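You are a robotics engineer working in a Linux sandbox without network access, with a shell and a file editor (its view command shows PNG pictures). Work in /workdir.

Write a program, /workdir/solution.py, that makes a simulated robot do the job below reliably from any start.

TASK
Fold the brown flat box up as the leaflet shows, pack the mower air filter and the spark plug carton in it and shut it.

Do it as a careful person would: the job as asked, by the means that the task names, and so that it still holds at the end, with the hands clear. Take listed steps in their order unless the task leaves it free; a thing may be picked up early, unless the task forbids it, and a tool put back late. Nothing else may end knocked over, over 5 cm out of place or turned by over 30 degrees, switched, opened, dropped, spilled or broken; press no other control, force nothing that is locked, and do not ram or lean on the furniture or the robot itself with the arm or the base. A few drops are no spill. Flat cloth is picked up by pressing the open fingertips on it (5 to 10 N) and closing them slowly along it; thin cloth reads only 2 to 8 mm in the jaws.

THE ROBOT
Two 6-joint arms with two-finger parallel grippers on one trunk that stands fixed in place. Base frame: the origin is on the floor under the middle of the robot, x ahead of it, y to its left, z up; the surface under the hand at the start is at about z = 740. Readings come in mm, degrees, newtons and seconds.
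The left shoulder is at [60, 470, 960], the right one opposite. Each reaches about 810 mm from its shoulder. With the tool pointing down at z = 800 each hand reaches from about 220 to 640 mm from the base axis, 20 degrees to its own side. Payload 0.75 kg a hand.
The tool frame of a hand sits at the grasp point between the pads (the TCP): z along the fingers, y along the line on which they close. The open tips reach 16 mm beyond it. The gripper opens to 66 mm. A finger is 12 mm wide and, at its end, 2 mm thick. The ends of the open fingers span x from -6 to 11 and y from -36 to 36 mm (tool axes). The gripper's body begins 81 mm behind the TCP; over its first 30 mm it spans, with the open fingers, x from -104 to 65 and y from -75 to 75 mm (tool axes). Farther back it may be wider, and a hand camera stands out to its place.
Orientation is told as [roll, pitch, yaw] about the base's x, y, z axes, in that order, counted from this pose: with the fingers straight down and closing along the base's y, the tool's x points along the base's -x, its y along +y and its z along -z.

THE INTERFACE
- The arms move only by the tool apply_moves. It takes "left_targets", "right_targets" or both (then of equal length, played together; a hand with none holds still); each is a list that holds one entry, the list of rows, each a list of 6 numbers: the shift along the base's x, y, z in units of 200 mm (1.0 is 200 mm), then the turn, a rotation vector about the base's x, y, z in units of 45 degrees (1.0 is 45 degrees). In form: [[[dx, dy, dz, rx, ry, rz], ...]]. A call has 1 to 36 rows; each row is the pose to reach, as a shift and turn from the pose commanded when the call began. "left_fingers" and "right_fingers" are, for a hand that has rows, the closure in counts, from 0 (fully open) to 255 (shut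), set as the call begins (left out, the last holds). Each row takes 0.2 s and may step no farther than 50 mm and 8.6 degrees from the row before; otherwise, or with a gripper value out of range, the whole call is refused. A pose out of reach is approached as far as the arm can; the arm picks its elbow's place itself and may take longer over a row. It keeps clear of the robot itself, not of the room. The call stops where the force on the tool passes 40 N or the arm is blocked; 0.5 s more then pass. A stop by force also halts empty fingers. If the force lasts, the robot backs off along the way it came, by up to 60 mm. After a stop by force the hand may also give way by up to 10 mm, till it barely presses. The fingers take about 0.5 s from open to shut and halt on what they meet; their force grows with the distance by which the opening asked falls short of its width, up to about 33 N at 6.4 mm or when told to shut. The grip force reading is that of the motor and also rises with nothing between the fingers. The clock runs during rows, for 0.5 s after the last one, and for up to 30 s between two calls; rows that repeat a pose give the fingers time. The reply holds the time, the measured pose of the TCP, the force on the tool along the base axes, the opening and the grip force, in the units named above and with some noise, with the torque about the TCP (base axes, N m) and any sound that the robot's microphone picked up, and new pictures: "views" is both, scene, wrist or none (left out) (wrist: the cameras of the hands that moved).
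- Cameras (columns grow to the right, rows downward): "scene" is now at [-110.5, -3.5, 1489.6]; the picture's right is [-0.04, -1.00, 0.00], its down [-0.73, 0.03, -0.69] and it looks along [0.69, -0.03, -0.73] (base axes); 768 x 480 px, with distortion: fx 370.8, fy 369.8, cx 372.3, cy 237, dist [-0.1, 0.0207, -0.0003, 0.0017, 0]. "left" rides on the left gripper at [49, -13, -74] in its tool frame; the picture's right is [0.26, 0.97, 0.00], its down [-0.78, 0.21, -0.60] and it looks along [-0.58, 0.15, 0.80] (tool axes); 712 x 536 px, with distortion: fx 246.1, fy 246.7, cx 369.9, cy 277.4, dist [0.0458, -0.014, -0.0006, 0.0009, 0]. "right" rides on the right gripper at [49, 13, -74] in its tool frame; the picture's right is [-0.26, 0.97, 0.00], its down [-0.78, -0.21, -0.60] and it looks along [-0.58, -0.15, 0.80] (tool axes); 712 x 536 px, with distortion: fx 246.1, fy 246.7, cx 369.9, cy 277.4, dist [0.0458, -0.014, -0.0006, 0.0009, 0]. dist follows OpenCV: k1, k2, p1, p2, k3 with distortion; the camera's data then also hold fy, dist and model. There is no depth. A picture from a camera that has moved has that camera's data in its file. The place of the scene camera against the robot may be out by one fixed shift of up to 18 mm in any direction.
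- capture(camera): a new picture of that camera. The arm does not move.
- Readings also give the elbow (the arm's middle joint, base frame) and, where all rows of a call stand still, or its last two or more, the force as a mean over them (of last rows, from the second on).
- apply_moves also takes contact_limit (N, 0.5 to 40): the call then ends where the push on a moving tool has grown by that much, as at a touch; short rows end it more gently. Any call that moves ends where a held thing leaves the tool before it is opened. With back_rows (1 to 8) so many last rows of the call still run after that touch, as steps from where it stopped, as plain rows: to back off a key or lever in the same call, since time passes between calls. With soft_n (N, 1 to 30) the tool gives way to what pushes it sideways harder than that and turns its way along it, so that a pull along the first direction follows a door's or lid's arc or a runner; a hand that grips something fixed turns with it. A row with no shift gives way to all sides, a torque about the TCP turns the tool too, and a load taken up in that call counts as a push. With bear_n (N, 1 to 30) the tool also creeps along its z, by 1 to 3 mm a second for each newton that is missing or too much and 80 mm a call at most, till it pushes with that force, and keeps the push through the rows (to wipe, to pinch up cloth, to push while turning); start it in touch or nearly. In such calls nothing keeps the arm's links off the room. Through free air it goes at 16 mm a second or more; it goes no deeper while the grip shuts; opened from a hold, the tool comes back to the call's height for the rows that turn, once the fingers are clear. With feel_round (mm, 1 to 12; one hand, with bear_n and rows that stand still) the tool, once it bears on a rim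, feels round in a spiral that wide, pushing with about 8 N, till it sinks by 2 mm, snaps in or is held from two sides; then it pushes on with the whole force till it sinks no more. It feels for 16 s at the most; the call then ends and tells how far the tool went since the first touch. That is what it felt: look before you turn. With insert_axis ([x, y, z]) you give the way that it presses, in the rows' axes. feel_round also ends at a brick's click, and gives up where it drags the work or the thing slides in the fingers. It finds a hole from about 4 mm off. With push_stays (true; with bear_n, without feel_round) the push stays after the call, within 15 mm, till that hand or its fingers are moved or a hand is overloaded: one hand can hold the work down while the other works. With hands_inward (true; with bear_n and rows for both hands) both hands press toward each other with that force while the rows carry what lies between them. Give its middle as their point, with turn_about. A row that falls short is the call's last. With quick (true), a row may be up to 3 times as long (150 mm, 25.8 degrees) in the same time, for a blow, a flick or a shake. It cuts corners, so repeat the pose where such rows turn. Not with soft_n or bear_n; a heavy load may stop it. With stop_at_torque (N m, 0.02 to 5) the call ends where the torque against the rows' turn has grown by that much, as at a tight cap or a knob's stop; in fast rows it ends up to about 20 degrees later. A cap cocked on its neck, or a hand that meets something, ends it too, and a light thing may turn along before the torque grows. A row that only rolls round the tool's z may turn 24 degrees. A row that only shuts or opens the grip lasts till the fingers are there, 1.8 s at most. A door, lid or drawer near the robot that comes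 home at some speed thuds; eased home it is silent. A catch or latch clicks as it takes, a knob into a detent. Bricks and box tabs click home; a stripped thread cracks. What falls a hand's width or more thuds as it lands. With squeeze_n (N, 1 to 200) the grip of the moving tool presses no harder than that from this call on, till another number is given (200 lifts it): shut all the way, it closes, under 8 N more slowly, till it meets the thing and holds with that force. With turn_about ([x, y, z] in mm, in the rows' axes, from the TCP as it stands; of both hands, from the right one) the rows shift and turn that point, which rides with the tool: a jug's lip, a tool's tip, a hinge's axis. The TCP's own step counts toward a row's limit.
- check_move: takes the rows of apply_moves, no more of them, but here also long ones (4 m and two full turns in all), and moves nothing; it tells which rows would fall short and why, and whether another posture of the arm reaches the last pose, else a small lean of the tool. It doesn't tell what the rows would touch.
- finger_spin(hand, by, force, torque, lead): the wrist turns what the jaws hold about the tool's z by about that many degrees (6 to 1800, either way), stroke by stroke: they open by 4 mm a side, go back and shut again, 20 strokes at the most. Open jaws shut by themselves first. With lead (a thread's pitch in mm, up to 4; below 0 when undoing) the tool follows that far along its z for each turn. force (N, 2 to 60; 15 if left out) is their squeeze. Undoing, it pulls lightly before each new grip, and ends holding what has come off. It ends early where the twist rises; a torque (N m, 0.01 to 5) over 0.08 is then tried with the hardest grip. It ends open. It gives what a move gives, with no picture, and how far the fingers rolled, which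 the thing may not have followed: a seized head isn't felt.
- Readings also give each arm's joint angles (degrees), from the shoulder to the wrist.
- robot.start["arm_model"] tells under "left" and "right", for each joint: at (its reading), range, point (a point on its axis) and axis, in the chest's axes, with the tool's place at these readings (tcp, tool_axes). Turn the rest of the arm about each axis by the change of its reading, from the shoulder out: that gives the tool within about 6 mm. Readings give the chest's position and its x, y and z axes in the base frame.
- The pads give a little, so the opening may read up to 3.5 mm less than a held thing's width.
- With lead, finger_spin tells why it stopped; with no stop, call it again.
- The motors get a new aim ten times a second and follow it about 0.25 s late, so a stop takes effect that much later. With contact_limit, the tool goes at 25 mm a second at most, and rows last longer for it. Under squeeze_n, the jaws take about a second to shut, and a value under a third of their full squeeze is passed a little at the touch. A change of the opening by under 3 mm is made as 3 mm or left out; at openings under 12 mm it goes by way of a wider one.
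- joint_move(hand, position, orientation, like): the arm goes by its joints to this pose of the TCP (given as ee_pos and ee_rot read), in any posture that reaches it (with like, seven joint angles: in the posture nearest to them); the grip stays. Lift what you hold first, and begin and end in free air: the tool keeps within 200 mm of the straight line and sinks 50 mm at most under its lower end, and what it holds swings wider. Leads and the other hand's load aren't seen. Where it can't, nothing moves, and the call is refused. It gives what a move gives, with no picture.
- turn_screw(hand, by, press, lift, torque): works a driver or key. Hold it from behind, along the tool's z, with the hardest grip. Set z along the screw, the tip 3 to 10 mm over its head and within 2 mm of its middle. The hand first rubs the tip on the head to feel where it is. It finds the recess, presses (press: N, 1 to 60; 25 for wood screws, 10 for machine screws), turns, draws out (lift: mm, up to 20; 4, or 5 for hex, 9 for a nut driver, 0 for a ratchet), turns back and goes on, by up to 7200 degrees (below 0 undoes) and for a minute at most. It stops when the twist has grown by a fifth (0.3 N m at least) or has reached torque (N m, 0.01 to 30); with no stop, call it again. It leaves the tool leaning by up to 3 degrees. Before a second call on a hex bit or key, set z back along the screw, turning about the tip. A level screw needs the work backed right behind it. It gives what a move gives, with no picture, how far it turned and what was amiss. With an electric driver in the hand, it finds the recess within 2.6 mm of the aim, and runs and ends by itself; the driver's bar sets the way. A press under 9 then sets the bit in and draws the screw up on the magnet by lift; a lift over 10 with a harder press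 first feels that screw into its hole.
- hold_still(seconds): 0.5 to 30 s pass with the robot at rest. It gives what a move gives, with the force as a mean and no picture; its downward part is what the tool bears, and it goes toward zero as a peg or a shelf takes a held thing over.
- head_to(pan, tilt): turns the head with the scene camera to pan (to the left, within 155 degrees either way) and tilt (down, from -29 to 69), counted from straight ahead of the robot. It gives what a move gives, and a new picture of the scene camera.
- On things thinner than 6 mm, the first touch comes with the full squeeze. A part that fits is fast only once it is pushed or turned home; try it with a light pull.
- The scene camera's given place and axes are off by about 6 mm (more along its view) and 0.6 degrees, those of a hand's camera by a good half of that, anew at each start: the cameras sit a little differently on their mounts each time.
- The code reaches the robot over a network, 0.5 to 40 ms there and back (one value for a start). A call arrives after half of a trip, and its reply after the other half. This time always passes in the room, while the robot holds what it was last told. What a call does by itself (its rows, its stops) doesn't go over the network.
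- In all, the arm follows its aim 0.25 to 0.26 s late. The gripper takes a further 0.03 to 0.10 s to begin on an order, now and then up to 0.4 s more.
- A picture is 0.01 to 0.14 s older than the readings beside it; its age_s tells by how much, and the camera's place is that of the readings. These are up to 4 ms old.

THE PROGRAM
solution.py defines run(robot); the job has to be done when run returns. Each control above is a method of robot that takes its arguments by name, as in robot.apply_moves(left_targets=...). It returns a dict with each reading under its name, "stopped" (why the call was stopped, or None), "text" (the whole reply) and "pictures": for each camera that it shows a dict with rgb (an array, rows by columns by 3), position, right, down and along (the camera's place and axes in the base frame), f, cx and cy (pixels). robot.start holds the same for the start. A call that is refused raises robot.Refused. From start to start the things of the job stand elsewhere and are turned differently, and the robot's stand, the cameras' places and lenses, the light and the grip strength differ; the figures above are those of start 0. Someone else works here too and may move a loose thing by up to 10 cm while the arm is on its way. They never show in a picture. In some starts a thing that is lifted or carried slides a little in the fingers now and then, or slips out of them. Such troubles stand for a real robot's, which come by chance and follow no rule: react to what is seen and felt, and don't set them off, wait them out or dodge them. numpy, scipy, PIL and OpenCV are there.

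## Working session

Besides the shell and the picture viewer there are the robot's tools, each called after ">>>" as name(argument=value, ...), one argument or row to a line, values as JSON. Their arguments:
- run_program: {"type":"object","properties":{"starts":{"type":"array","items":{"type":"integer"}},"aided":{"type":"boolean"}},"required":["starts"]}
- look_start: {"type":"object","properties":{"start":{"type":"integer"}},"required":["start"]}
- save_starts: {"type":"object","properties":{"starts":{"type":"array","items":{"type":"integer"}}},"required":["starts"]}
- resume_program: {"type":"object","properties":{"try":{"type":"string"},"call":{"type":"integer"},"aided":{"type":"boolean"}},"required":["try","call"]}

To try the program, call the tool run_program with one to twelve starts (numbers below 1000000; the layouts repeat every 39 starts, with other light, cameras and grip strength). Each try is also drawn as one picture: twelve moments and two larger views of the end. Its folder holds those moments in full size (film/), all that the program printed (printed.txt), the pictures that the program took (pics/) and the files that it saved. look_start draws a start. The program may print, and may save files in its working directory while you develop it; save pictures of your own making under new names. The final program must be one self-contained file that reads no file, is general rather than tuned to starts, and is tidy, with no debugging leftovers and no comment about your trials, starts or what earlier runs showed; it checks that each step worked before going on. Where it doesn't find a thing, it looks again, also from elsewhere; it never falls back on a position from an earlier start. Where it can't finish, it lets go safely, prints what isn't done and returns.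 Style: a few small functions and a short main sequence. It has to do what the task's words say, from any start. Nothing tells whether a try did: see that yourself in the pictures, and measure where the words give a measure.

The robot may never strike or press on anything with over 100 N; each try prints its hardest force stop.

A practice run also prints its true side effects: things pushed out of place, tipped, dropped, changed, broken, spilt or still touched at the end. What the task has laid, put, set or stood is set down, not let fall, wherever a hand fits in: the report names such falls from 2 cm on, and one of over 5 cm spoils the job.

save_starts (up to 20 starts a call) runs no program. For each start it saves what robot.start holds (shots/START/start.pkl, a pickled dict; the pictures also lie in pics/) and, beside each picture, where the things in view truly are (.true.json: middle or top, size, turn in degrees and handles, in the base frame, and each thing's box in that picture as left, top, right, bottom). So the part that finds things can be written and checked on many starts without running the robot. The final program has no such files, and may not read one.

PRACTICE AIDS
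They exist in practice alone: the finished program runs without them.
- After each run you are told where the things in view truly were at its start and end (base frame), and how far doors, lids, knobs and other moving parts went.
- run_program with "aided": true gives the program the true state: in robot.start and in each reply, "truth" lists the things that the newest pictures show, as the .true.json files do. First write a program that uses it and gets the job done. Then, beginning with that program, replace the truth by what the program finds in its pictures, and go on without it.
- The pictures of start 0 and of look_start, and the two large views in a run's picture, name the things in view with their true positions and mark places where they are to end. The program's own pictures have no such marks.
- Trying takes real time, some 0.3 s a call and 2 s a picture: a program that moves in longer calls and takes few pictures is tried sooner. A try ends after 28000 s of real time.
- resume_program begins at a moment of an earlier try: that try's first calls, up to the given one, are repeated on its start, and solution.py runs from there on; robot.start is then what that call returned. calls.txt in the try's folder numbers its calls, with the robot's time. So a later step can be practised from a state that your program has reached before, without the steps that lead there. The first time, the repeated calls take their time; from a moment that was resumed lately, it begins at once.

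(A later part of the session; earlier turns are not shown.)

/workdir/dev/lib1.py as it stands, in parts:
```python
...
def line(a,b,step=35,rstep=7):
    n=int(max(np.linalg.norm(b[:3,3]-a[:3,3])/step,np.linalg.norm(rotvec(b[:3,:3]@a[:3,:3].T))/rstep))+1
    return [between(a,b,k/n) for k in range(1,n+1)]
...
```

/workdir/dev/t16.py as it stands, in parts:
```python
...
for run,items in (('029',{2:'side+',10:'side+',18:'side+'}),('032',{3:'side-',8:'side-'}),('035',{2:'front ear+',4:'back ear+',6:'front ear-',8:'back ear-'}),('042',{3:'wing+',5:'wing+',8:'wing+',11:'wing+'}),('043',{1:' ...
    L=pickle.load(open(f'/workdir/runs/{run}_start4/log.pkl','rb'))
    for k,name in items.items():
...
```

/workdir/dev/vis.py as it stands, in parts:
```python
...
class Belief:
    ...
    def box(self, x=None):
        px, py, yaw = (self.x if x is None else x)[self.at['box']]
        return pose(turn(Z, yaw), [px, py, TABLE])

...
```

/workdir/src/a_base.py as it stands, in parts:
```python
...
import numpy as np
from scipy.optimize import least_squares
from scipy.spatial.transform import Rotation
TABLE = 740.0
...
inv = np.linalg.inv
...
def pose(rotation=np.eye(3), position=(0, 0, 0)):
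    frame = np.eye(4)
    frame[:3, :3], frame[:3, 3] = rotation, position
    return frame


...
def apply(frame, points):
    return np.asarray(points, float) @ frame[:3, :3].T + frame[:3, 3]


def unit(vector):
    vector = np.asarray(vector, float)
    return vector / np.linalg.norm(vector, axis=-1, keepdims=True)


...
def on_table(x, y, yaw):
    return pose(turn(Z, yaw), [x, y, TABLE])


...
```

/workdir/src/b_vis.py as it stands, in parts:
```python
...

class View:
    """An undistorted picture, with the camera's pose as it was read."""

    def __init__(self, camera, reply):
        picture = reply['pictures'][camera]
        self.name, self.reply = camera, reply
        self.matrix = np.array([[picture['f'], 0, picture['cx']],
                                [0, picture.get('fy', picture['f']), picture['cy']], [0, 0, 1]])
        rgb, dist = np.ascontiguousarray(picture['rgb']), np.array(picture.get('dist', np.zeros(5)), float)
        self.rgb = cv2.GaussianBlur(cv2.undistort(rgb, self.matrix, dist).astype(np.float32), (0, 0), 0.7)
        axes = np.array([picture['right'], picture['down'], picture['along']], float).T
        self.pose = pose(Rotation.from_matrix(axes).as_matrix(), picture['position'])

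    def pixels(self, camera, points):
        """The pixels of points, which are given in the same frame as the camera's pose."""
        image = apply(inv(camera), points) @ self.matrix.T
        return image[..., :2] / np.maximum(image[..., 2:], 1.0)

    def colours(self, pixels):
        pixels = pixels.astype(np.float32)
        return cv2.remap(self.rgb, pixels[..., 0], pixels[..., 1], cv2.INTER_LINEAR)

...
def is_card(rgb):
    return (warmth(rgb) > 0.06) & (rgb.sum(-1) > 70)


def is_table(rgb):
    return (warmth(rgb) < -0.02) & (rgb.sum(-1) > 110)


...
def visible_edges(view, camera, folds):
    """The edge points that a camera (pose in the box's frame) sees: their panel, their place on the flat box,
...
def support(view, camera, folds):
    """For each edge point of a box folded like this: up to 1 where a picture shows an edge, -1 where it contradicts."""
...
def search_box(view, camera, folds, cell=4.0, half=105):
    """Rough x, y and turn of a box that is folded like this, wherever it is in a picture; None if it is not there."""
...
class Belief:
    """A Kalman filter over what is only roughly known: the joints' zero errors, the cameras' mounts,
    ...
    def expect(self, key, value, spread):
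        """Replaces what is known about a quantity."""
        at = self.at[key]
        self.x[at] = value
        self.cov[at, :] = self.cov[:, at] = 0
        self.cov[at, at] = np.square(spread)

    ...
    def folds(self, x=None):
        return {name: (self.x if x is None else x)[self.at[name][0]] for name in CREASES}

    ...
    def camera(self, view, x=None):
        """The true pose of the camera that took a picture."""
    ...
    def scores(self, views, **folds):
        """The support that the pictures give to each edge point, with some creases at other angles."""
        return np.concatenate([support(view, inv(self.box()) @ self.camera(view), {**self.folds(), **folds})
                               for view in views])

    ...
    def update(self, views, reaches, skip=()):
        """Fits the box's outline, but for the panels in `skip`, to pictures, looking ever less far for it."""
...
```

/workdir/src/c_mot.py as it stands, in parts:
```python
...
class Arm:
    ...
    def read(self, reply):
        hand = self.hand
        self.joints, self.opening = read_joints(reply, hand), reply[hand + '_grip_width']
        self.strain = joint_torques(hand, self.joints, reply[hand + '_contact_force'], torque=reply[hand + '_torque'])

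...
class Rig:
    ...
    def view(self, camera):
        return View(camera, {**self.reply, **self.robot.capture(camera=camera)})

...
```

View /workdir/tmp/v.png

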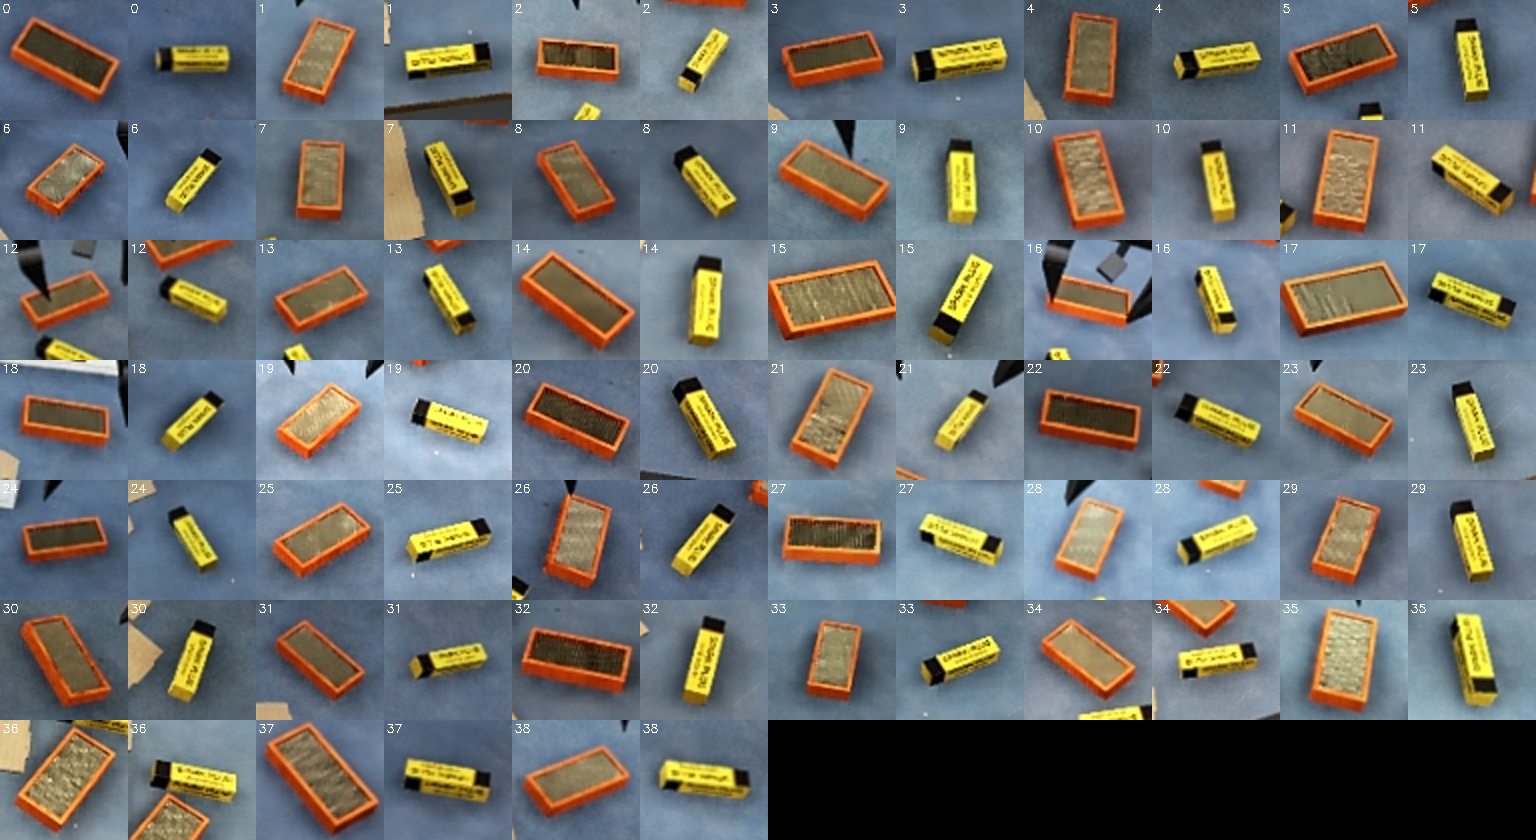

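```bash
cd /workdir/src && sed -i 's/from scipy.optimize import least_squares/from scipy.optimize import least_squares, minimize/' a_base.py && cat > e_items.py <<'E'


# ---------------------------------------------------------------- the filter and the carton

Item = namedtuple('Item', 'name size hues squeeze slot')
ITEMS = (Item('air filter', (110, 52, 20), (0, 33), 10, (-25, 5)),
         Item('spark plug carton', (88, 22, 22), (44, 70), 8, (40, 5)))
WAITING_PLACES = [on_table(x, -285, 90) for x in (305, 395, 485)]


def item_corners(item, place):
    length, width, height = item.size
    return apply(place, list(itertools.product((-length / 2, length / 2), (-width / 2, width / 2), (0, height))))


def item_patch(view, camera, item):
    """The pixels of the largest patch of an item's colour on the table, and their base x, y; None if there is none."""
    hue, saturation, value = cv2.cvtColor(view.rgb, cv2.COLOR_RGB2HSV).transpose(2, 0, 1)
    rows, columns = np.nonzero((hue >= item.hues[0]) & (hue <= item.hues[1]) & (saturation > 0.56) & (value > 85))
    rays = np.c_[columns, rows, np.ones(len(rows))] @ inv(view.matrix).T @ camera[:3, :3].T
    places = (camera[:3, 3] + rays * (TABLE + 15 - camera[2, 3]) / np.minimum(rays[:, 2:], -1e-3))[:, :2]
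    near = (np.abs(places - [480, -40]) < [270, 380]).all(1)
    if near.sum() < 25:
        return None
    pixels, places = np.c_[columns, rows][near], places[near]
    cells, plan = ((places - [210, -420]) / 3).astype(int).T, np.zeros((181, 254), np.uint8)
    plan[tuple(cells)] = 1
    labels = cv2.connectedComponents(cv2.dilate(plan, np.ones((7, 7), np.uint8)))[1]
    chosen = labels[tuple(cells)] == np.bincount(labels[plan > 0]).argmax()
    return pixels[chosen], places[chosen]


def fit_item(view, camera, item, guess=None):
    """The pose at which an item's silhouette covers its colour, and neither table nor card; None if it is not seen."""
    patch = item_patch(view, camera, item)
    if patch is None:
        return None
    coloured = cv2.fillConvexPoly(np.zeros(view.rgb.shape[:2], np.uint8), cv2.convexHull(patch[0].astype(np.int32)), 1)
    size = np.ptp(patch[0], axis=0).max()
    step, rim = max(1, size // 70), np.ones((size // 2 + 9,) * 2, np.uint8)
    rows, columns = np.array(np.nonzero(cv2.dilate(coloured, rim)[::step, ::step])) * step
    rgb = view.rgb[rows, columns]
    evidence = np.where(coloured[rows, columns], 1.0, -0.1 - 0.9 * (is_table(rgb) | is_card(rgb)))

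    def cover(place):
        corners = view.pixels(camera, item_corners(item, on_table(*place)))
        hull = cv2.convexHull(corners.astype(np.float32))[:, 0]
        outward = unit((np.roll(hull, -1, 0) - hull)[:, ::-1] * [1, -1])
        beyond = (np.c_[columns, rows] @ outward.T - (hull * outward).sum(1)).max(1)
        return np.clip(0.5 - beyond / (2 * step), 0, 1) @ evidence * step ** 2, cv2.contourArea(hull)

    middle, sides, angle = cv2.minAreaRect(patch[1].astype(np.float32))
    start = np.array([*middle, angle + 90 * (sides[1] > sides[0])] if guess is None else guess)
    simplex = start + np.vstack([np.zeros(3), np.eye(3) * 6])
    place = minimize(lambda x: -cover(x)[0], start, method='Nelder-Mead', options=dict(initial_simplex=simplex, xatol=0.1)).x
    score, area = cover(place)
    return on_table(*place) if score > 0.4 * area else None
E
cd /workdir; cat > tmp/ti.py <<'E'
import pickle,json,time
for f in 'a_base b_vis c_mot d_cal e_items'.split(): exec(open(f'/workdir/src/{f}.py').read())
np.set_printoptions(precision=1,suppress=True,linewidth=200)
t0=time.time()
for s in range(39):
    st=pickle.load(open(f'shots/{s}/start.pkl','rb'))
    T={t['name']:t for t in json.load(open(f'shots/{s}/pics/000_scene.true.json'))['things']}
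    b=Belief();v=View('scene',st);p=search_box(v,v.pose,{})
    b.expect('box',p,[20,20,4]);b.update([v],(28,18,12,7,7))
    tb=T['brown flat box'];sc=b.scores([v]);out=[s,np.array(p)-[*tb['centre'][:2],tb['yaw']],(sc>.4).sum(),(sc<0).sum()]
    B,f=None,None
    b.expect('box',[*tb['centre'][:2],tb['yaw']],[.5,.5,.3]);b.expect('scene mount',0,b.SPREAD['scene mount']);b.update([v],(28,18,12,7,7))
    for it,n in zip(ITEMS,('mower air filter','spark plug carton')):
        for cam in('scene','right'):
            w=View(cam,st);P=fit_item(w,b.camera(w),it)
            if P is None: out.append(None);continue
            Tt=on_table(*T[n]['centre'][:2],T[n]['yaw']);D=inv(Tt)@P
            out.append(np.array([*D[:2,3],(np.degrees(np.arctan2(D[1,0],D[0,0]))+90)%180-90]).round(0))
    print(*out)
print(time.time()-t0)
E
python3 tmp/ti.py
```

```text
0 [ 7.  2. -1.] 241 147 [-2.  1.  1.] [  2. -11.   2.] [ 4. -0. -1.] [2. 9. 3.]
1 [ 13. -11.   1.] 341 3 [ 2.  2. -0.] [ 2. -7.  2.] None None
2 [28.  3. -2.] 292 12 [ 1.  3. -1.] [-5. -6. -1.] [-2. -2.  4.] None
3 [25. 18.  1.] 321 8 [-1. -2.  0.] [  1. -27.  -0.] [ 4. -2. -1.] None
4 [17. 19. -2.] 238 4 [-2. -1.  0.] [-8. 14. -1.] [-0. -2.  1.] [-20.  -4.  -1.]
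5 [ 2.  0. -2.] 248 102 [-2. -2.  0.] [21. 24.  3.] [ 1. -0. -2.] [-26.  16.   0.]
6 [ 5.  3. -2.] 234 189 [-2. -4. -0.] [-22.  23.   3.] [3. 1. 2.] [ 10. -18.   4.]
7 [17. -2.  1.] 337 12 [-3. -1.  0.] [ 3. 12.  6.] [-2. -0. -2.] [ 7. -2.  7.]
8 [ 13. -14.   1.] 341 4 [-4. -0.  1.] [ 1. -5. -0.] [ 5. -2. -1.] [-6.  3. -1.]
9 [17. -9.  0.] 232 2 [ 0. -1.  0.] [-1.  3.  3.] [ 1.  1. -1.] [-12.   6.   1.]
10 [-2. 15.  1.] 332 3 [-1. -0.  1.] [-9. -9.  1.] [-6.  0.  1.] [ 8.  9. -1.]
11 [20. 28.  2.] 307 11 [ -17. -455.  -85.] [-9. -6.  1.] None [ 4. -4.  0.]
12 [-5.  6.  0.] 307 22 [1. 1. 0.] [-9. 17. -2.] [ 0. -0. -2.] [14. -2. -1.]
13 [2. 8. 0.] 325 3 [ 2. -0. -0.] [ 7. -4. -1.] [ 5. -0. -4.] [ 6.  9. -2.]
14 [14.  6.  0.] 303 7 [-0.  1.  1.] [-16.  -3.  -0.] [ 3. -0. -1.] None
15 [16.  6. -1.] 341 8 [1. 2. 0.] [-12.   8.  -0.] [-2. -1. -0.] None
16 [ 2. 15.  1.] 321 0 [ 1. -3. -0.] [  7. -28.  -3.] [-2.  2. -5.] [-21.   5.  -3.]
17 [16.  5.  1.] 339 2 [ 3.  4. -0.] [10. 12. -1.] [-1.  2. -2.] [ 3. 12. -2.]
18 [24.  3.  1.] 335 3 [ 0.  2. -0.] [-5. 15. -8.] [ 1.  0. -0.] [26.  2. -5.]
19 [21. 12.  1.] 211 0 [5. 3. 0.] [14.  1. -1.] [ 2. -3. -3.] None
20 [ 26. -12.  -2.] 259 2 [ 1. -2.  0.] [-8. -4. -4.] [ 2. -1. -1.] None
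21 [ 6. 11. -1.] 330 3 [ 3.  0. -0.] [34.  2. -2.] [5. 0. 3.] None
22 [5. 3. 0.] 346 6 [ 1. -2. -0.] [-0.  9.  2.] [ 2. -3. -1.] None
23 [5. 2. 1.] 339 1 [-1.  1.  1.] [-4. 15. -0.] [ 2.  0. -4.] [ 26. -12.  -7.]
24 [ 2. -2.  1.] 329 1 [ 1.  4. -2.] [  9. -11.   6.] [ 4. -0. -2.] None
25 [11.  7.  0.] 299 12 [ 2.  3. -1.] [  4. -16.  -0.] [ 2.  1. -1.] None
26 [17. 19. -1.] 238 178 [-2.  1.  1.] [-14.  15.  -0.] [2. 1. 0.] [ 13. -12.  -1.]
27 [ 4. -1.  0.] 332 0 [ 0. -3. -0.] [-2. -3. -3.] [ 1.  2. -6.] None
28 [-8.  0. -1.] 272 0 None [-26.   7.  -0.] [ 3. -0.  3.] [23. 10.  4.]
29 [7. 4. 0.] 324 3 [ 3.  3. -1.] [11.  7. -2.] [ 4. -1. -2.] None
30 [33.  1.  1.] 286 5 [2. 2. 0.] [-15.  12.   2.] [1. 2. 1.] [-13.   5.   3.]
31 [23.  0.  2.] 190 2 [-0.  1.  0.] [15. -6. -2.] [-1.  0.  1.] None
32 [ 9. -3. -1.] 261 4 [ 2. -2. -0.] [-6. -0. -1.] [ 4.  0. -0.] None
33 [-1. 10. -1.] 325 27 [ 0. -1.  1.] [24. -9.  2.] [2. 0. 1.] [-14. -13.   1.]
34 [11.  6. -1.] 231 6 [ 1. -1.  0.] [-6.  3. -1.] None None
35 [ 9. 14.  1.] 338 1 [-5.  2.  1.] [ 5. 26.  1.] [ 0.  1. -2.] [13. 25. -2.]
36 [-6.  9.  0.] 343 2 [-1. -1. -1.] [14. -1.  1.] [ 4. -2. -1.] [ 8. 15.  1.]
37 [23. 10.  1.] 347 1 [-2.  3. -0.] [ 7. -0. -0.] [-1.  2. -2.] [ 5. -7. -1.]
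38 [ 7. 10.  0.] 266 13 [-2. -1.  0.] [14. 25.  2.] [ 2. -2. -1.] [ -1. -24.   3.]
53.329904079437256
```

```bash
cd /workdir; cat > dev/dbg2.py <<'E'
import sys,pickle,os,json,glob,time
for f in os.environ.get('PARTS','a_base b_vis c_mot d_cal e_items').split(): exec(open(f'/workdir/src/{f}.py').read())
np.set_printoptions(precision=1,suppress=True,linewidth=200)
def overlay(view,camera,folds,scale=1):
    im=cv2.resize(np.clip(view.rgb[...,::-1],0,255).astype(np.uint8),None,fx=scale,fy=scale,interpolation=cv2.INTER_CUBIC)
    if camera is None: return im
    e=visible_edges(view,camera,folds);sc=support(view,camera,folds)
    for p,s in zip(e.pixels,sc): cv2.circle(im,tuple(int(v) for v in ((p+0.5)*scale-0.5)*16),16,(0,0,255) if s<0 else (0,200,0) if s>.4 else (255,0,255),-1,cv2.LINE_AA,4)
    return im
def sheet(ims,cols=2,name='/workdir/tmp/v.png',sc=1):
    h=max(i.shape[0] for i in ims);w=max(i.shape[1] for i in ims)
    ims=[cv2.copyMakeBorder(i,0,h-i.shape[0],0,w-i.shape[1],0) for i in ims]
    while len(ims)%cols: ims.append(ims[0]*0)
    a=np.vstack([np.hstack(ims[i:i+cols]) for i in range(0,len(ims),cols)])
    cv2.imwrite(name,cv2.resize(a,None,fx=sc,fy=sc,interpolation=cv2.INTER_AREA))
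E
cat > tmp/tj.py <<'E'
exec(open('/workdir/dev/dbg2.py').read())
ims=[]
for s in (0,6,26,1,11,28):
    st=pickle.load(open(f'shots/{s}/start.pkl','rb'))
    b=Belief();v=View('scene',st);p=search_box(v,v.pose,{})
    b.expect('box',p,[20,20,4]);b.update([v],(28,18,12,7,7));print(p,b['box'])
    im=overlay(v,inv(b.box())@b.camera(v),b.folds(),1)
    for it,c in zip(ITEMS,((255,0,0),(255,255,0))):
        P=item_patch(v,b.camera(v),it)[0];im[P[:,1],P[:,0]]=c
    ims.append(im[130:420,100:640])
sheet(ims,3)
E
python3 tmp/tj.py
```

```text
[np.float64(336.0), np.float64(148.0), 18] [329.2 145.7  18.7]
[np.float64(344.0), np.float64(132.0), 33] [339.9 131.   34.7]
[np.float64(344.0), np.float64(164.0), 27] [336.7 160.7  27.5]
[np.float64(396.0), np.float64(184.0), 3] [397.3 189.8   2. ]
[np.float64(372.0), np.float64(116.0), -3] [353.4 104.8  -4.8]
[np.float64(412.0), np.float64(160.0), 3] [418.5 158.9   4. ]
```

View /workdir/tmp/v.png

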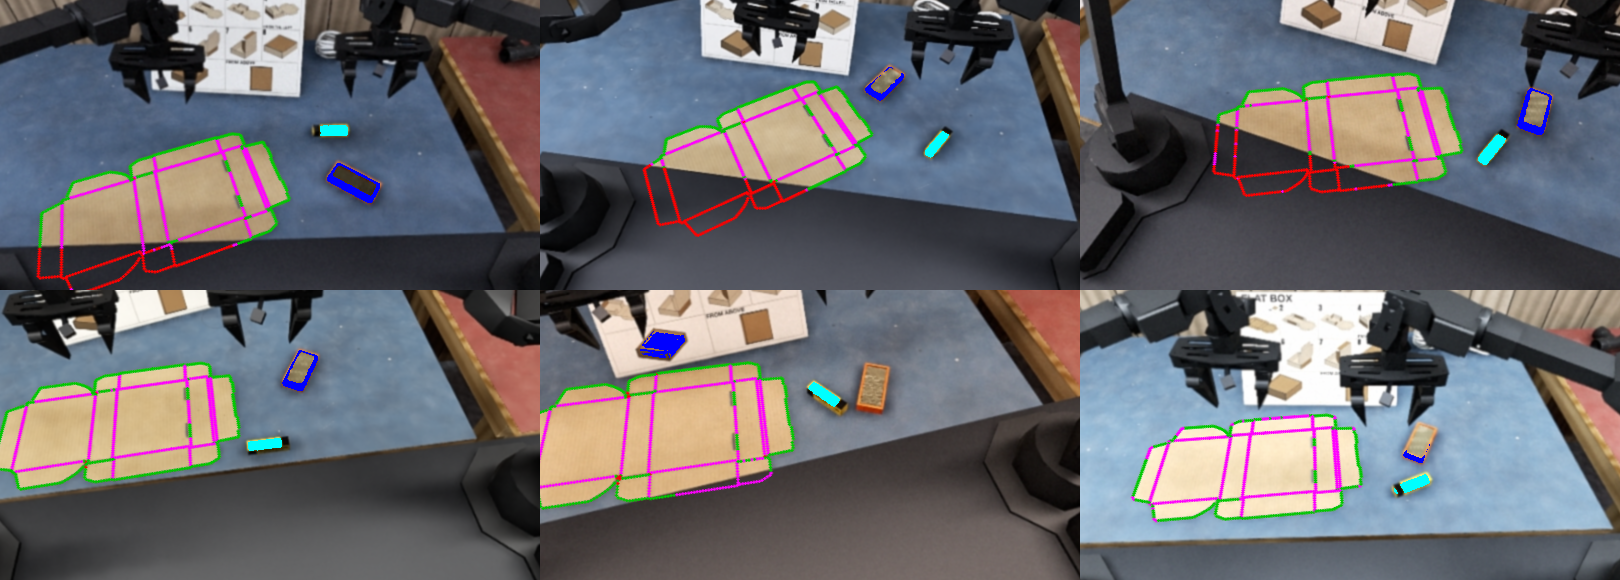

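```bash
cd /workdir; cat > tmp/tj.py <<'E'
exec(open('/workdir/dev/dbg2.py').read())
ims=[]
for s in range(39):
    st=pickle.load(open(f'shots/{s}/start.pkl','rb'))
    T={t['name']:t for t in json.load(open(f'shots/{s}/pics/000_scene.true.json'))['things']}
    b=Belief();v=View('scene',st);tb=T['brown flat box']
    b.expect('box',[*tb['centre'][:2],tb['yaw']],[.5,.5,.3]);b.update([v],(40,28,18,12,7,7))
    rgb,g=v.plan(b.camera(v),TABLE,4.0)
    im=np.clip(rgb[::-1,::-1,::-1],0,255).astype(np.uint8).copy()
    for x in (200,250,500): cv2.line(im,(0,int((796-x)/4)),(400,int((796-x)/4)),(0,0,255),1)
    cv2.putText(im,str(s),(2,14),0,0.5,(0,255,255),2);ims.append(im[:170])
sheet(ims,6,sc=0.9)
E
python3 tmp/tj.py
```

```text
(no output)
```

View /workdir/tmp/v.png

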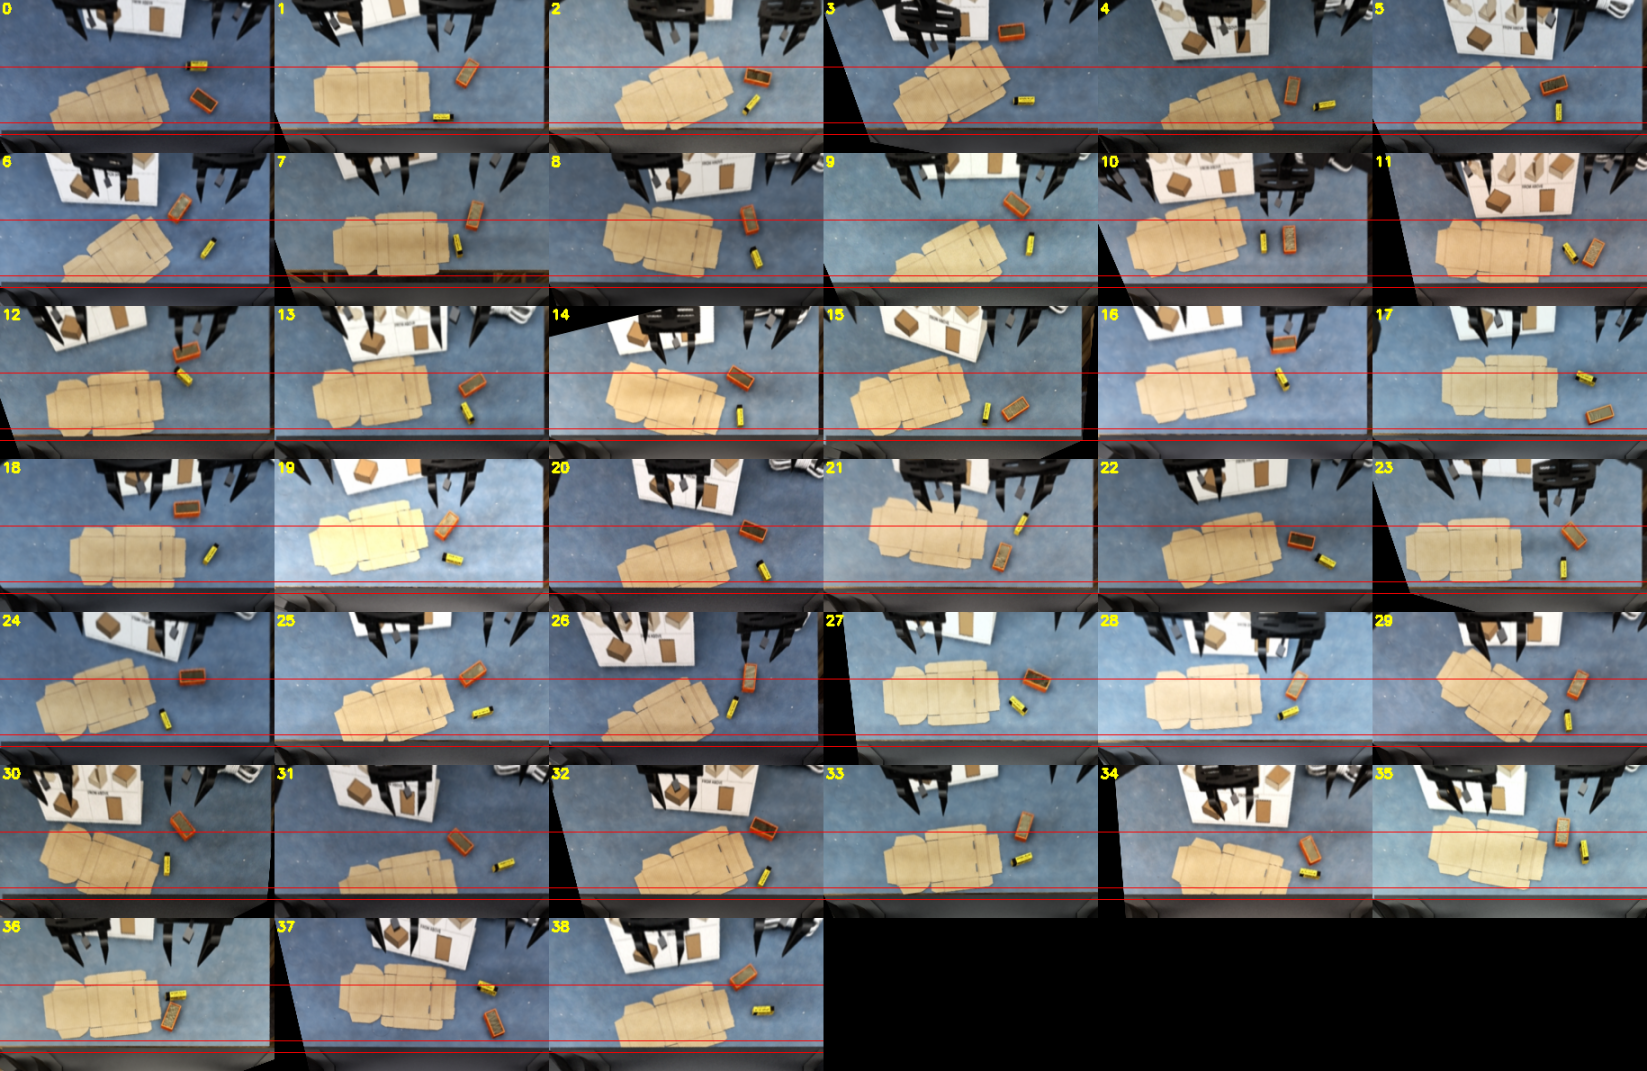

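```bash
cd /workdir; cat > tmp/tj.py <<'E'
exec(open('/workdir/dev/dbg2.py').read())
H={k:np.zeros((100,100)) for k in('filter','carton','other','inbox')}
def add(k,hsv):
    hsv=hsv[hsv[:,2]>85];h=(hsv[:,0]+10)%360
    a=np.histogram2d(hsv[:,1],h,(100,100),((0,1),(0,100)))[0];H[k]+=a
for s in range(39):
    st=pickle.load(open(f'shots/{s}/start.pkl','rb'))
    for cam in('scene','right'):
        T={t['name']:t for t in json.load(open(f'shots/{s}/pics/000_{cam}.true.json'))['things']}
        rgb=cv2.GaussianBlur(st['pictures'][cam]['rgb'].astype(np.float32),(0,0),0.7);hsv=cv2.cvtColor(rgb,cv2.COLOR_RGB2HSV)
        m=np.zeros(rgb.shape[:2],bool)
        for n,t in T.items():
            if 'box' in t and (n.startswith('brown') or n=='leaflet'): l,u,r,b=t['box'];m[u:b,l:r]=1
        B={}
        for k,n in(('filter','mower air filter'),('carton','spark plug carton')):
            B[k]=np.zeros_like(m)
            if n in T: l,u,r,b=T[n]['box'];B[k][max(u-4,0):b+4,max(l-4,0):r+4]=1;m[B[k]]=0
        add('filter',hsv[B['filter']&~B['carton']]);add('carton',hsv[B['carton']&~B['filter']])
        if len([n for n in T if n in('mower air filter','spark plug carton')])==2: add('other',hsv[m])
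for run in('041','052','054'):
    for e in pickle.load(open(f'runs/{run}_start4/log.pkl','rb')):
        if e['camera']!='scene' and run!='041': add('inbox',cv2.cvtColor(View(e['camera'],e['reply']).rgb,cv2.COLOR_RGB2HSV).reshape(-1,3))
ims=[]
for k,a in H.items():
    im=cv2.applyColorMap(cv2.resize((np.log1p(a)/np.log(1e4)*255).clip(0,255).astype(np.uint8),None,fx=4,fy=4,interpolation=0),cv2.COLORMAP_JET)
    for h in range(0,90,10): cv2.line(im,((h+10)*4,0),((h+10)*4,400),(255,255,255));cv2.putText(im,str(h),((h+10)*4+2,395),0,0.4,(255,255,255))
    for q in range(1,10): cv2.line(im,(0,q*40),(400,q*40),(255,255,255));cv2.putText(im,str(q),(2,q*40-2),0,0.4,(255,255,255))
    cv2.putText(im,k,(250,20),0,0.7,(255,255,255),2);ims.append(im)
sheet(ims,4)
E
python3 tmp/tj.py
```

```text
(no output)
```

View /workdir/tmp/v.png

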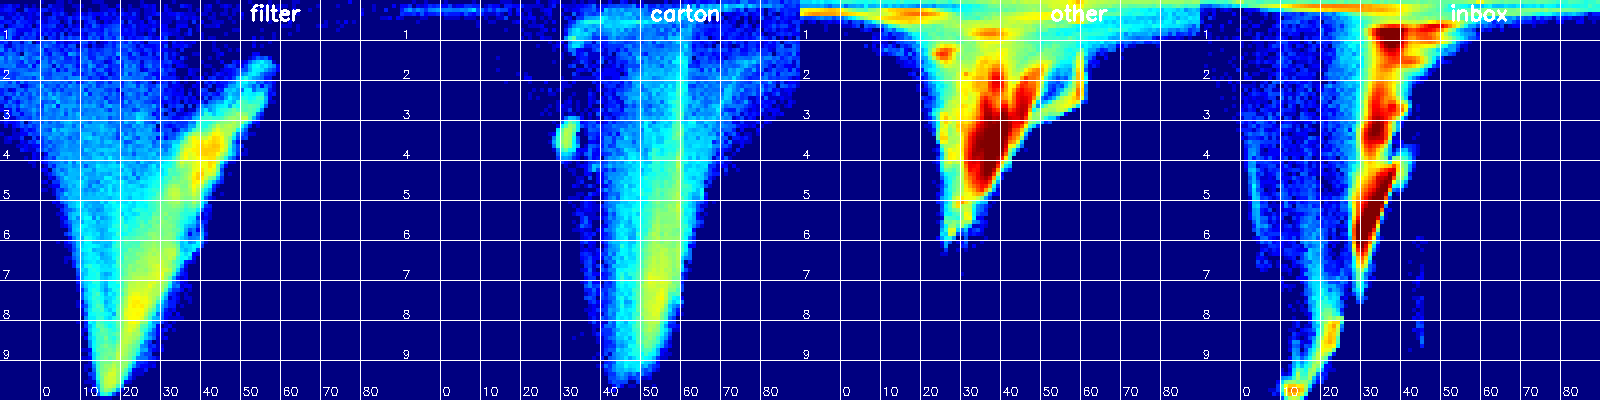

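```bash
cd /workdir/src && python3 - <<'E'
s=open('e_items.py').read()
s=s.replace("(0, 33), 10","(0, 22), 10").replace("(saturation > 0.56)","(saturation > 0.5)")
s=s.replace("""    rgb = view.rgb[rows, columns]
    evidence = np.where(coloured[rows, columns], 1.0, -0.1 - 0.9 * (is_table(rgb) | is_card(rgb)))
""","""    rgb = view.rgb[rows, columns]
    evidence = np.where(coloured[rows, columns], 1.0, -0.05 * is_card(rgb) - is_table(rgb))
""").replace("score > 0.4 * area","score > 0.15 * area").replace("covers its colour, and neither table nor card; None","covers its colour and none of the table; None")
s=s.replace("near.sum() < 25","near.sum() < 15")
open('e_items.py','w').write(s)
s=open('b_vis.py').read()
s=s.replace("""        self.pose = pose(Rotation.from_matrix(axes).as_matrix(), picture['position'])
""","""        self.pose = pose(Rotation.from_matrix(axes).as_matrix(), picture['position'])
        if self.pose[2, 3] > DECK[1]:
            everywhere = np.dstack(np.indices(rgb.shape[:2])[::-1])
            self.rgb[self.places(self.pose, everywhere, DECK[1])[..., 0] < DECK[0]] = 0
""")
s=s.replace("""    def colours(self, pixels):""","""    def places(self, camera, pixels, height):
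        \"\"\"The base x, y at which the rays through pixels come down to a height.\"\"\"
        rays = np.insert(pixels, 2, 1, -1) @ inv(self.matrix).T @ camera[:3, :3].T
        return camera[:2, 3] + rays[..., :2] * (height - camera[2, 3]) / np.minimum(rays[..., 2:], -1e-3)

    def colours(self, pixels):""")
s=s.replace('''class View:
    """An undistorted picture, with the camera's pose as it was read."""''','''DECK = (168.0, 900.0)  # x and z of the front edge of the robot's own deck


class View:
    """An undistorted picture with the robot's deck blacked out, and the camera's pose as it was read."""''')
open('b_vis.py','w').write(s)
s=open('e_items.py').read()
a=s.index("    rows, columns = np.nonzero((hue");b=s.index("    cells, plan =")
s=s[:a]+"""    pixels = np.argwhere((hue >= item.hues[0]) & (hue <= item.hues[1]) & (saturation > 0.5) & (value > 85))[:, ::-1]
    places = view.places(camera, pixels, TABLE + 15)
    near = (np.abs(places - [480, -40]) < [270, 380]).all(1)
    if near.sum() < 15:
        return None
    pixels, places = pixels[near], places[near]
"""+s[b:]
s=s.replace("    start = np.array([*middle, angle + 90 * (sides[1] > sides[0])] if guess is None else guess)\n    simplex = start + np.vstack([np.zeros(3), np.eye(3) * 6])\n    place = minimize(lambda x: -cover(x)[0], start, method='Nelder-Mead', options=dict(initial_simplex=simplex, xatol=0.1)).x\n",
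"""    fits = [minimize(lambda x: -cover(x)[0], start, method='Nelder-Mead',
                     options=dict(initial_simplex=start + np.eye(4, 3, -1) * 8, xatol=0.2, fatol=1))
            for start in np.array([[*middle, angle + extra] for extra in (0, 45, 90, 135)])]
    place = min(fits, key=lambda fit: fit.fun).x
""").replace("middle, sides, angle","middle, _, angle").replace("def fit_item(view, camera, item, guess=None)","def fit_item(view, camera, item)")
open('e_items.py','w').write(s)
E
cd ..; python3 tmp/ti.py
```

```text
0 [ 7.  2. -1.] 221 2 [-1.  1. -0.] [  1. -11.   2.] [ 3. -2.  1.] [2. 9. 2.]
1 [ 13. -11.   1.] 339 3 [ 2.  2. -1.] None [ 2. -0. -3.] [ 3. -0.  2.]
2 [28.  3. -2.] 291 6 [ 0.  4. -0.] None [-2. -2. -0.] [7. 2. 0.]
3 [25. 18.  1.] 312 3 [-0. -1.  0.] [  2. -27.  -0.] [ 2. -1. -0.] [  1. -14.   1.]
4 [17. 19. -2.] 223 3 [-2. -1.  1.] [-8. 14. -1.] [-0. -2.  0.] [-20.  -4.  -1.]
5 [ 2.  0. -2.] 233 0 [-1. -1.  0.] [20. 24.  3.] [2. 0. 0.] [-25.  17.   1.]
6 [5. 3. 1.] 218 1 [-2. -4. -1.] [-21.  23.   3.] [ 4.  1. -1.] [ 10. -18.   4.]
7 [17. -2.  1.] 337 12 [-4.  4.  5.] None [-1. -0. -1.] [ 1. -2.  6.]
8 [ 13. -14.   1.] 341 4 [-4. -0.  1.] [ 1. -5.  1.] [ 5. -2. -1.] [-2.  3. -2.]
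9 [17. -9.  0.] 218 2 [ 0. -2.  1.] [-1.  2.  3.] [2. 0. 0.] [-9.  7.  3.]
10 [-2. 15.  1.] 327 3 [-1. -0.  1.] [-9. -9.  0.] [4. 0. 2.] [10.  9. -1.]
11 [24. 28.  2.] 282 11 [ 1. -3.  4.] [-8. -6.  2.] [ 2. -3. -3.] [ 6. -5.  1.]
12 [-1.  6.  0.] 244 4 [ 1. -0.  1.] [-9. 17. -3.] [ 2.  0. -0.] [15. -1. -1.]
13 [2. 8. 0.] 325 3 [ 1.  0. -1.] [ 7. -4. -2.] [ 2. -0. -3.] [ 6.  8. -3.]
14 [14.  6.  0.] 269 7 [-1.  1. -0.] [-16.  -2.   0.] [3. 0. 0.] [ 7. 11. -1.]
15 [20.  2. -1.] 324 8 [2. 3. 0.] None [-2. -1. -1.] [  2. -13.  -7.]
16 [ 2. 15.  1.] 321 0 [ 1. -3. -0.] [  7. -28.  -2.] [-2.  1. -3.] [-22.   6.  -3.]
17 [16.  5.  1.] 339 2 [ 2.  3. -1.] None [-1.  2. -4.] [ 3. 12. -3.]
18 [28.  3.  1.] 291 3 [ 1.  2. -1.] [-5. 15. -8.] [ 2.  0. -2.] [26.  2. -5.]
19 [21. 12.  1.] 211 0 [5. 4. 0.] [14.  1. -1.] [ 3. -2. -1.] [ -8. -10.  -2.]
20 [ 26. -12.  -2.] 245 2 [ 1. -2. -0.] [-7. -4. -4.] [ 3. -0. -0.] None
21 [ 6. 11. -1.] 330 3 None None [ 6.  2. -2.] [45. 14. -2.]
22 [9. 3. 0.] 322 6 [ 1. -2.  1.] [-0.  9.  2.] [ 4. -2. -1.] [ 1. 14.  1.]
23 [5. 2. 1.] 339 1 [-2.  3.  0.] [-3. 18.  2.] [ 3. -1. -0.] [10. -8. -3.]
24 [ 2. -2.  1.] 310 1 [0. 3. 0.] [  9. -11.   6.] [ 4.  0. -0.] [20. 11.  7.]
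25 [15.  3.  0.] 279 3 [ 1.  4. -2.] [  6. -15.  -0.] [ 2.  1. -3.] [ 28. -10.   3.]
26 [17. 19. -1.] 223 2 [-1.  1.  1.] [-14.  14.  -0.] [ 3.  1. -2.] [ 13. -12.  -2.]
27 [ 4. -1.  0.] 332 0 [ 0. -3. -0.] [-2. -4. -3.] [-1.  1. -4.] [ 5.  6. -7.]
28 [-8.  0. -1.] 272 0 None None [1. 0. 0.] [22. 10. -0.]
29 [7. 4. 0.] 296 3 [ 3.  3. -2.] [12.  7. -2.] [ 4. -0. -1.] None
30 [33.  1.  1.] 272 5 [1. 2. 1.] [-13.  11.   2.] [3. 2. 2.] [-11.   5.   3.]
31 [23.  0.  2.] 176 1 [ 0.  0. -0.] [14. -6. -2.] [-0.  1. -0.] [-4.  9. -1.]
32 [13. -3. -1.] 236 3 [ 2. -2.  1.] [-5. -1. -0.] [4. 0. 1.] None
33 [-1. 10. -1.] 295 3 [ 0. -4.  1.] [24. -9.  2.] [ 1.  1. -0.] [-13. -14.   2.]
34 [15.  6. -1.] 201 3 [ 3. -3.  0.] None [ 2.  0. -4.] None
35 [ 9. 14.  1.] 337 1 [-2.  3.  2.] [ 3. 28.  1.] [-0.  1. -1.] [11. 25. -2.]
36 [-6.  9.  0.] 345 2 None None [ 1. -1. -1.] [10. 15.  1.]
37 [23. 10.  1.] 347 1 [-2.  3. -0.] [ 8. -1. -0.] [-1.  1. -5.] [ 6. -7. -2.]
38 [11. 10.  0.] 227 2 [-1. -0. -0.] [11. 22.  2.] [ 2. -2. -3.] [ -1. -23.  -1.]
78.06763958930969
```

```bash
cd /workdir; sed -i 's/a=np.histogram2d(hsv\[:,1\],h/a=np.histogram2d(hsv[:,1]*hsv[:,2]\/250,h/' tmp/tj.py; python3 tmp/tj.py
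```

```text
(no output)
```

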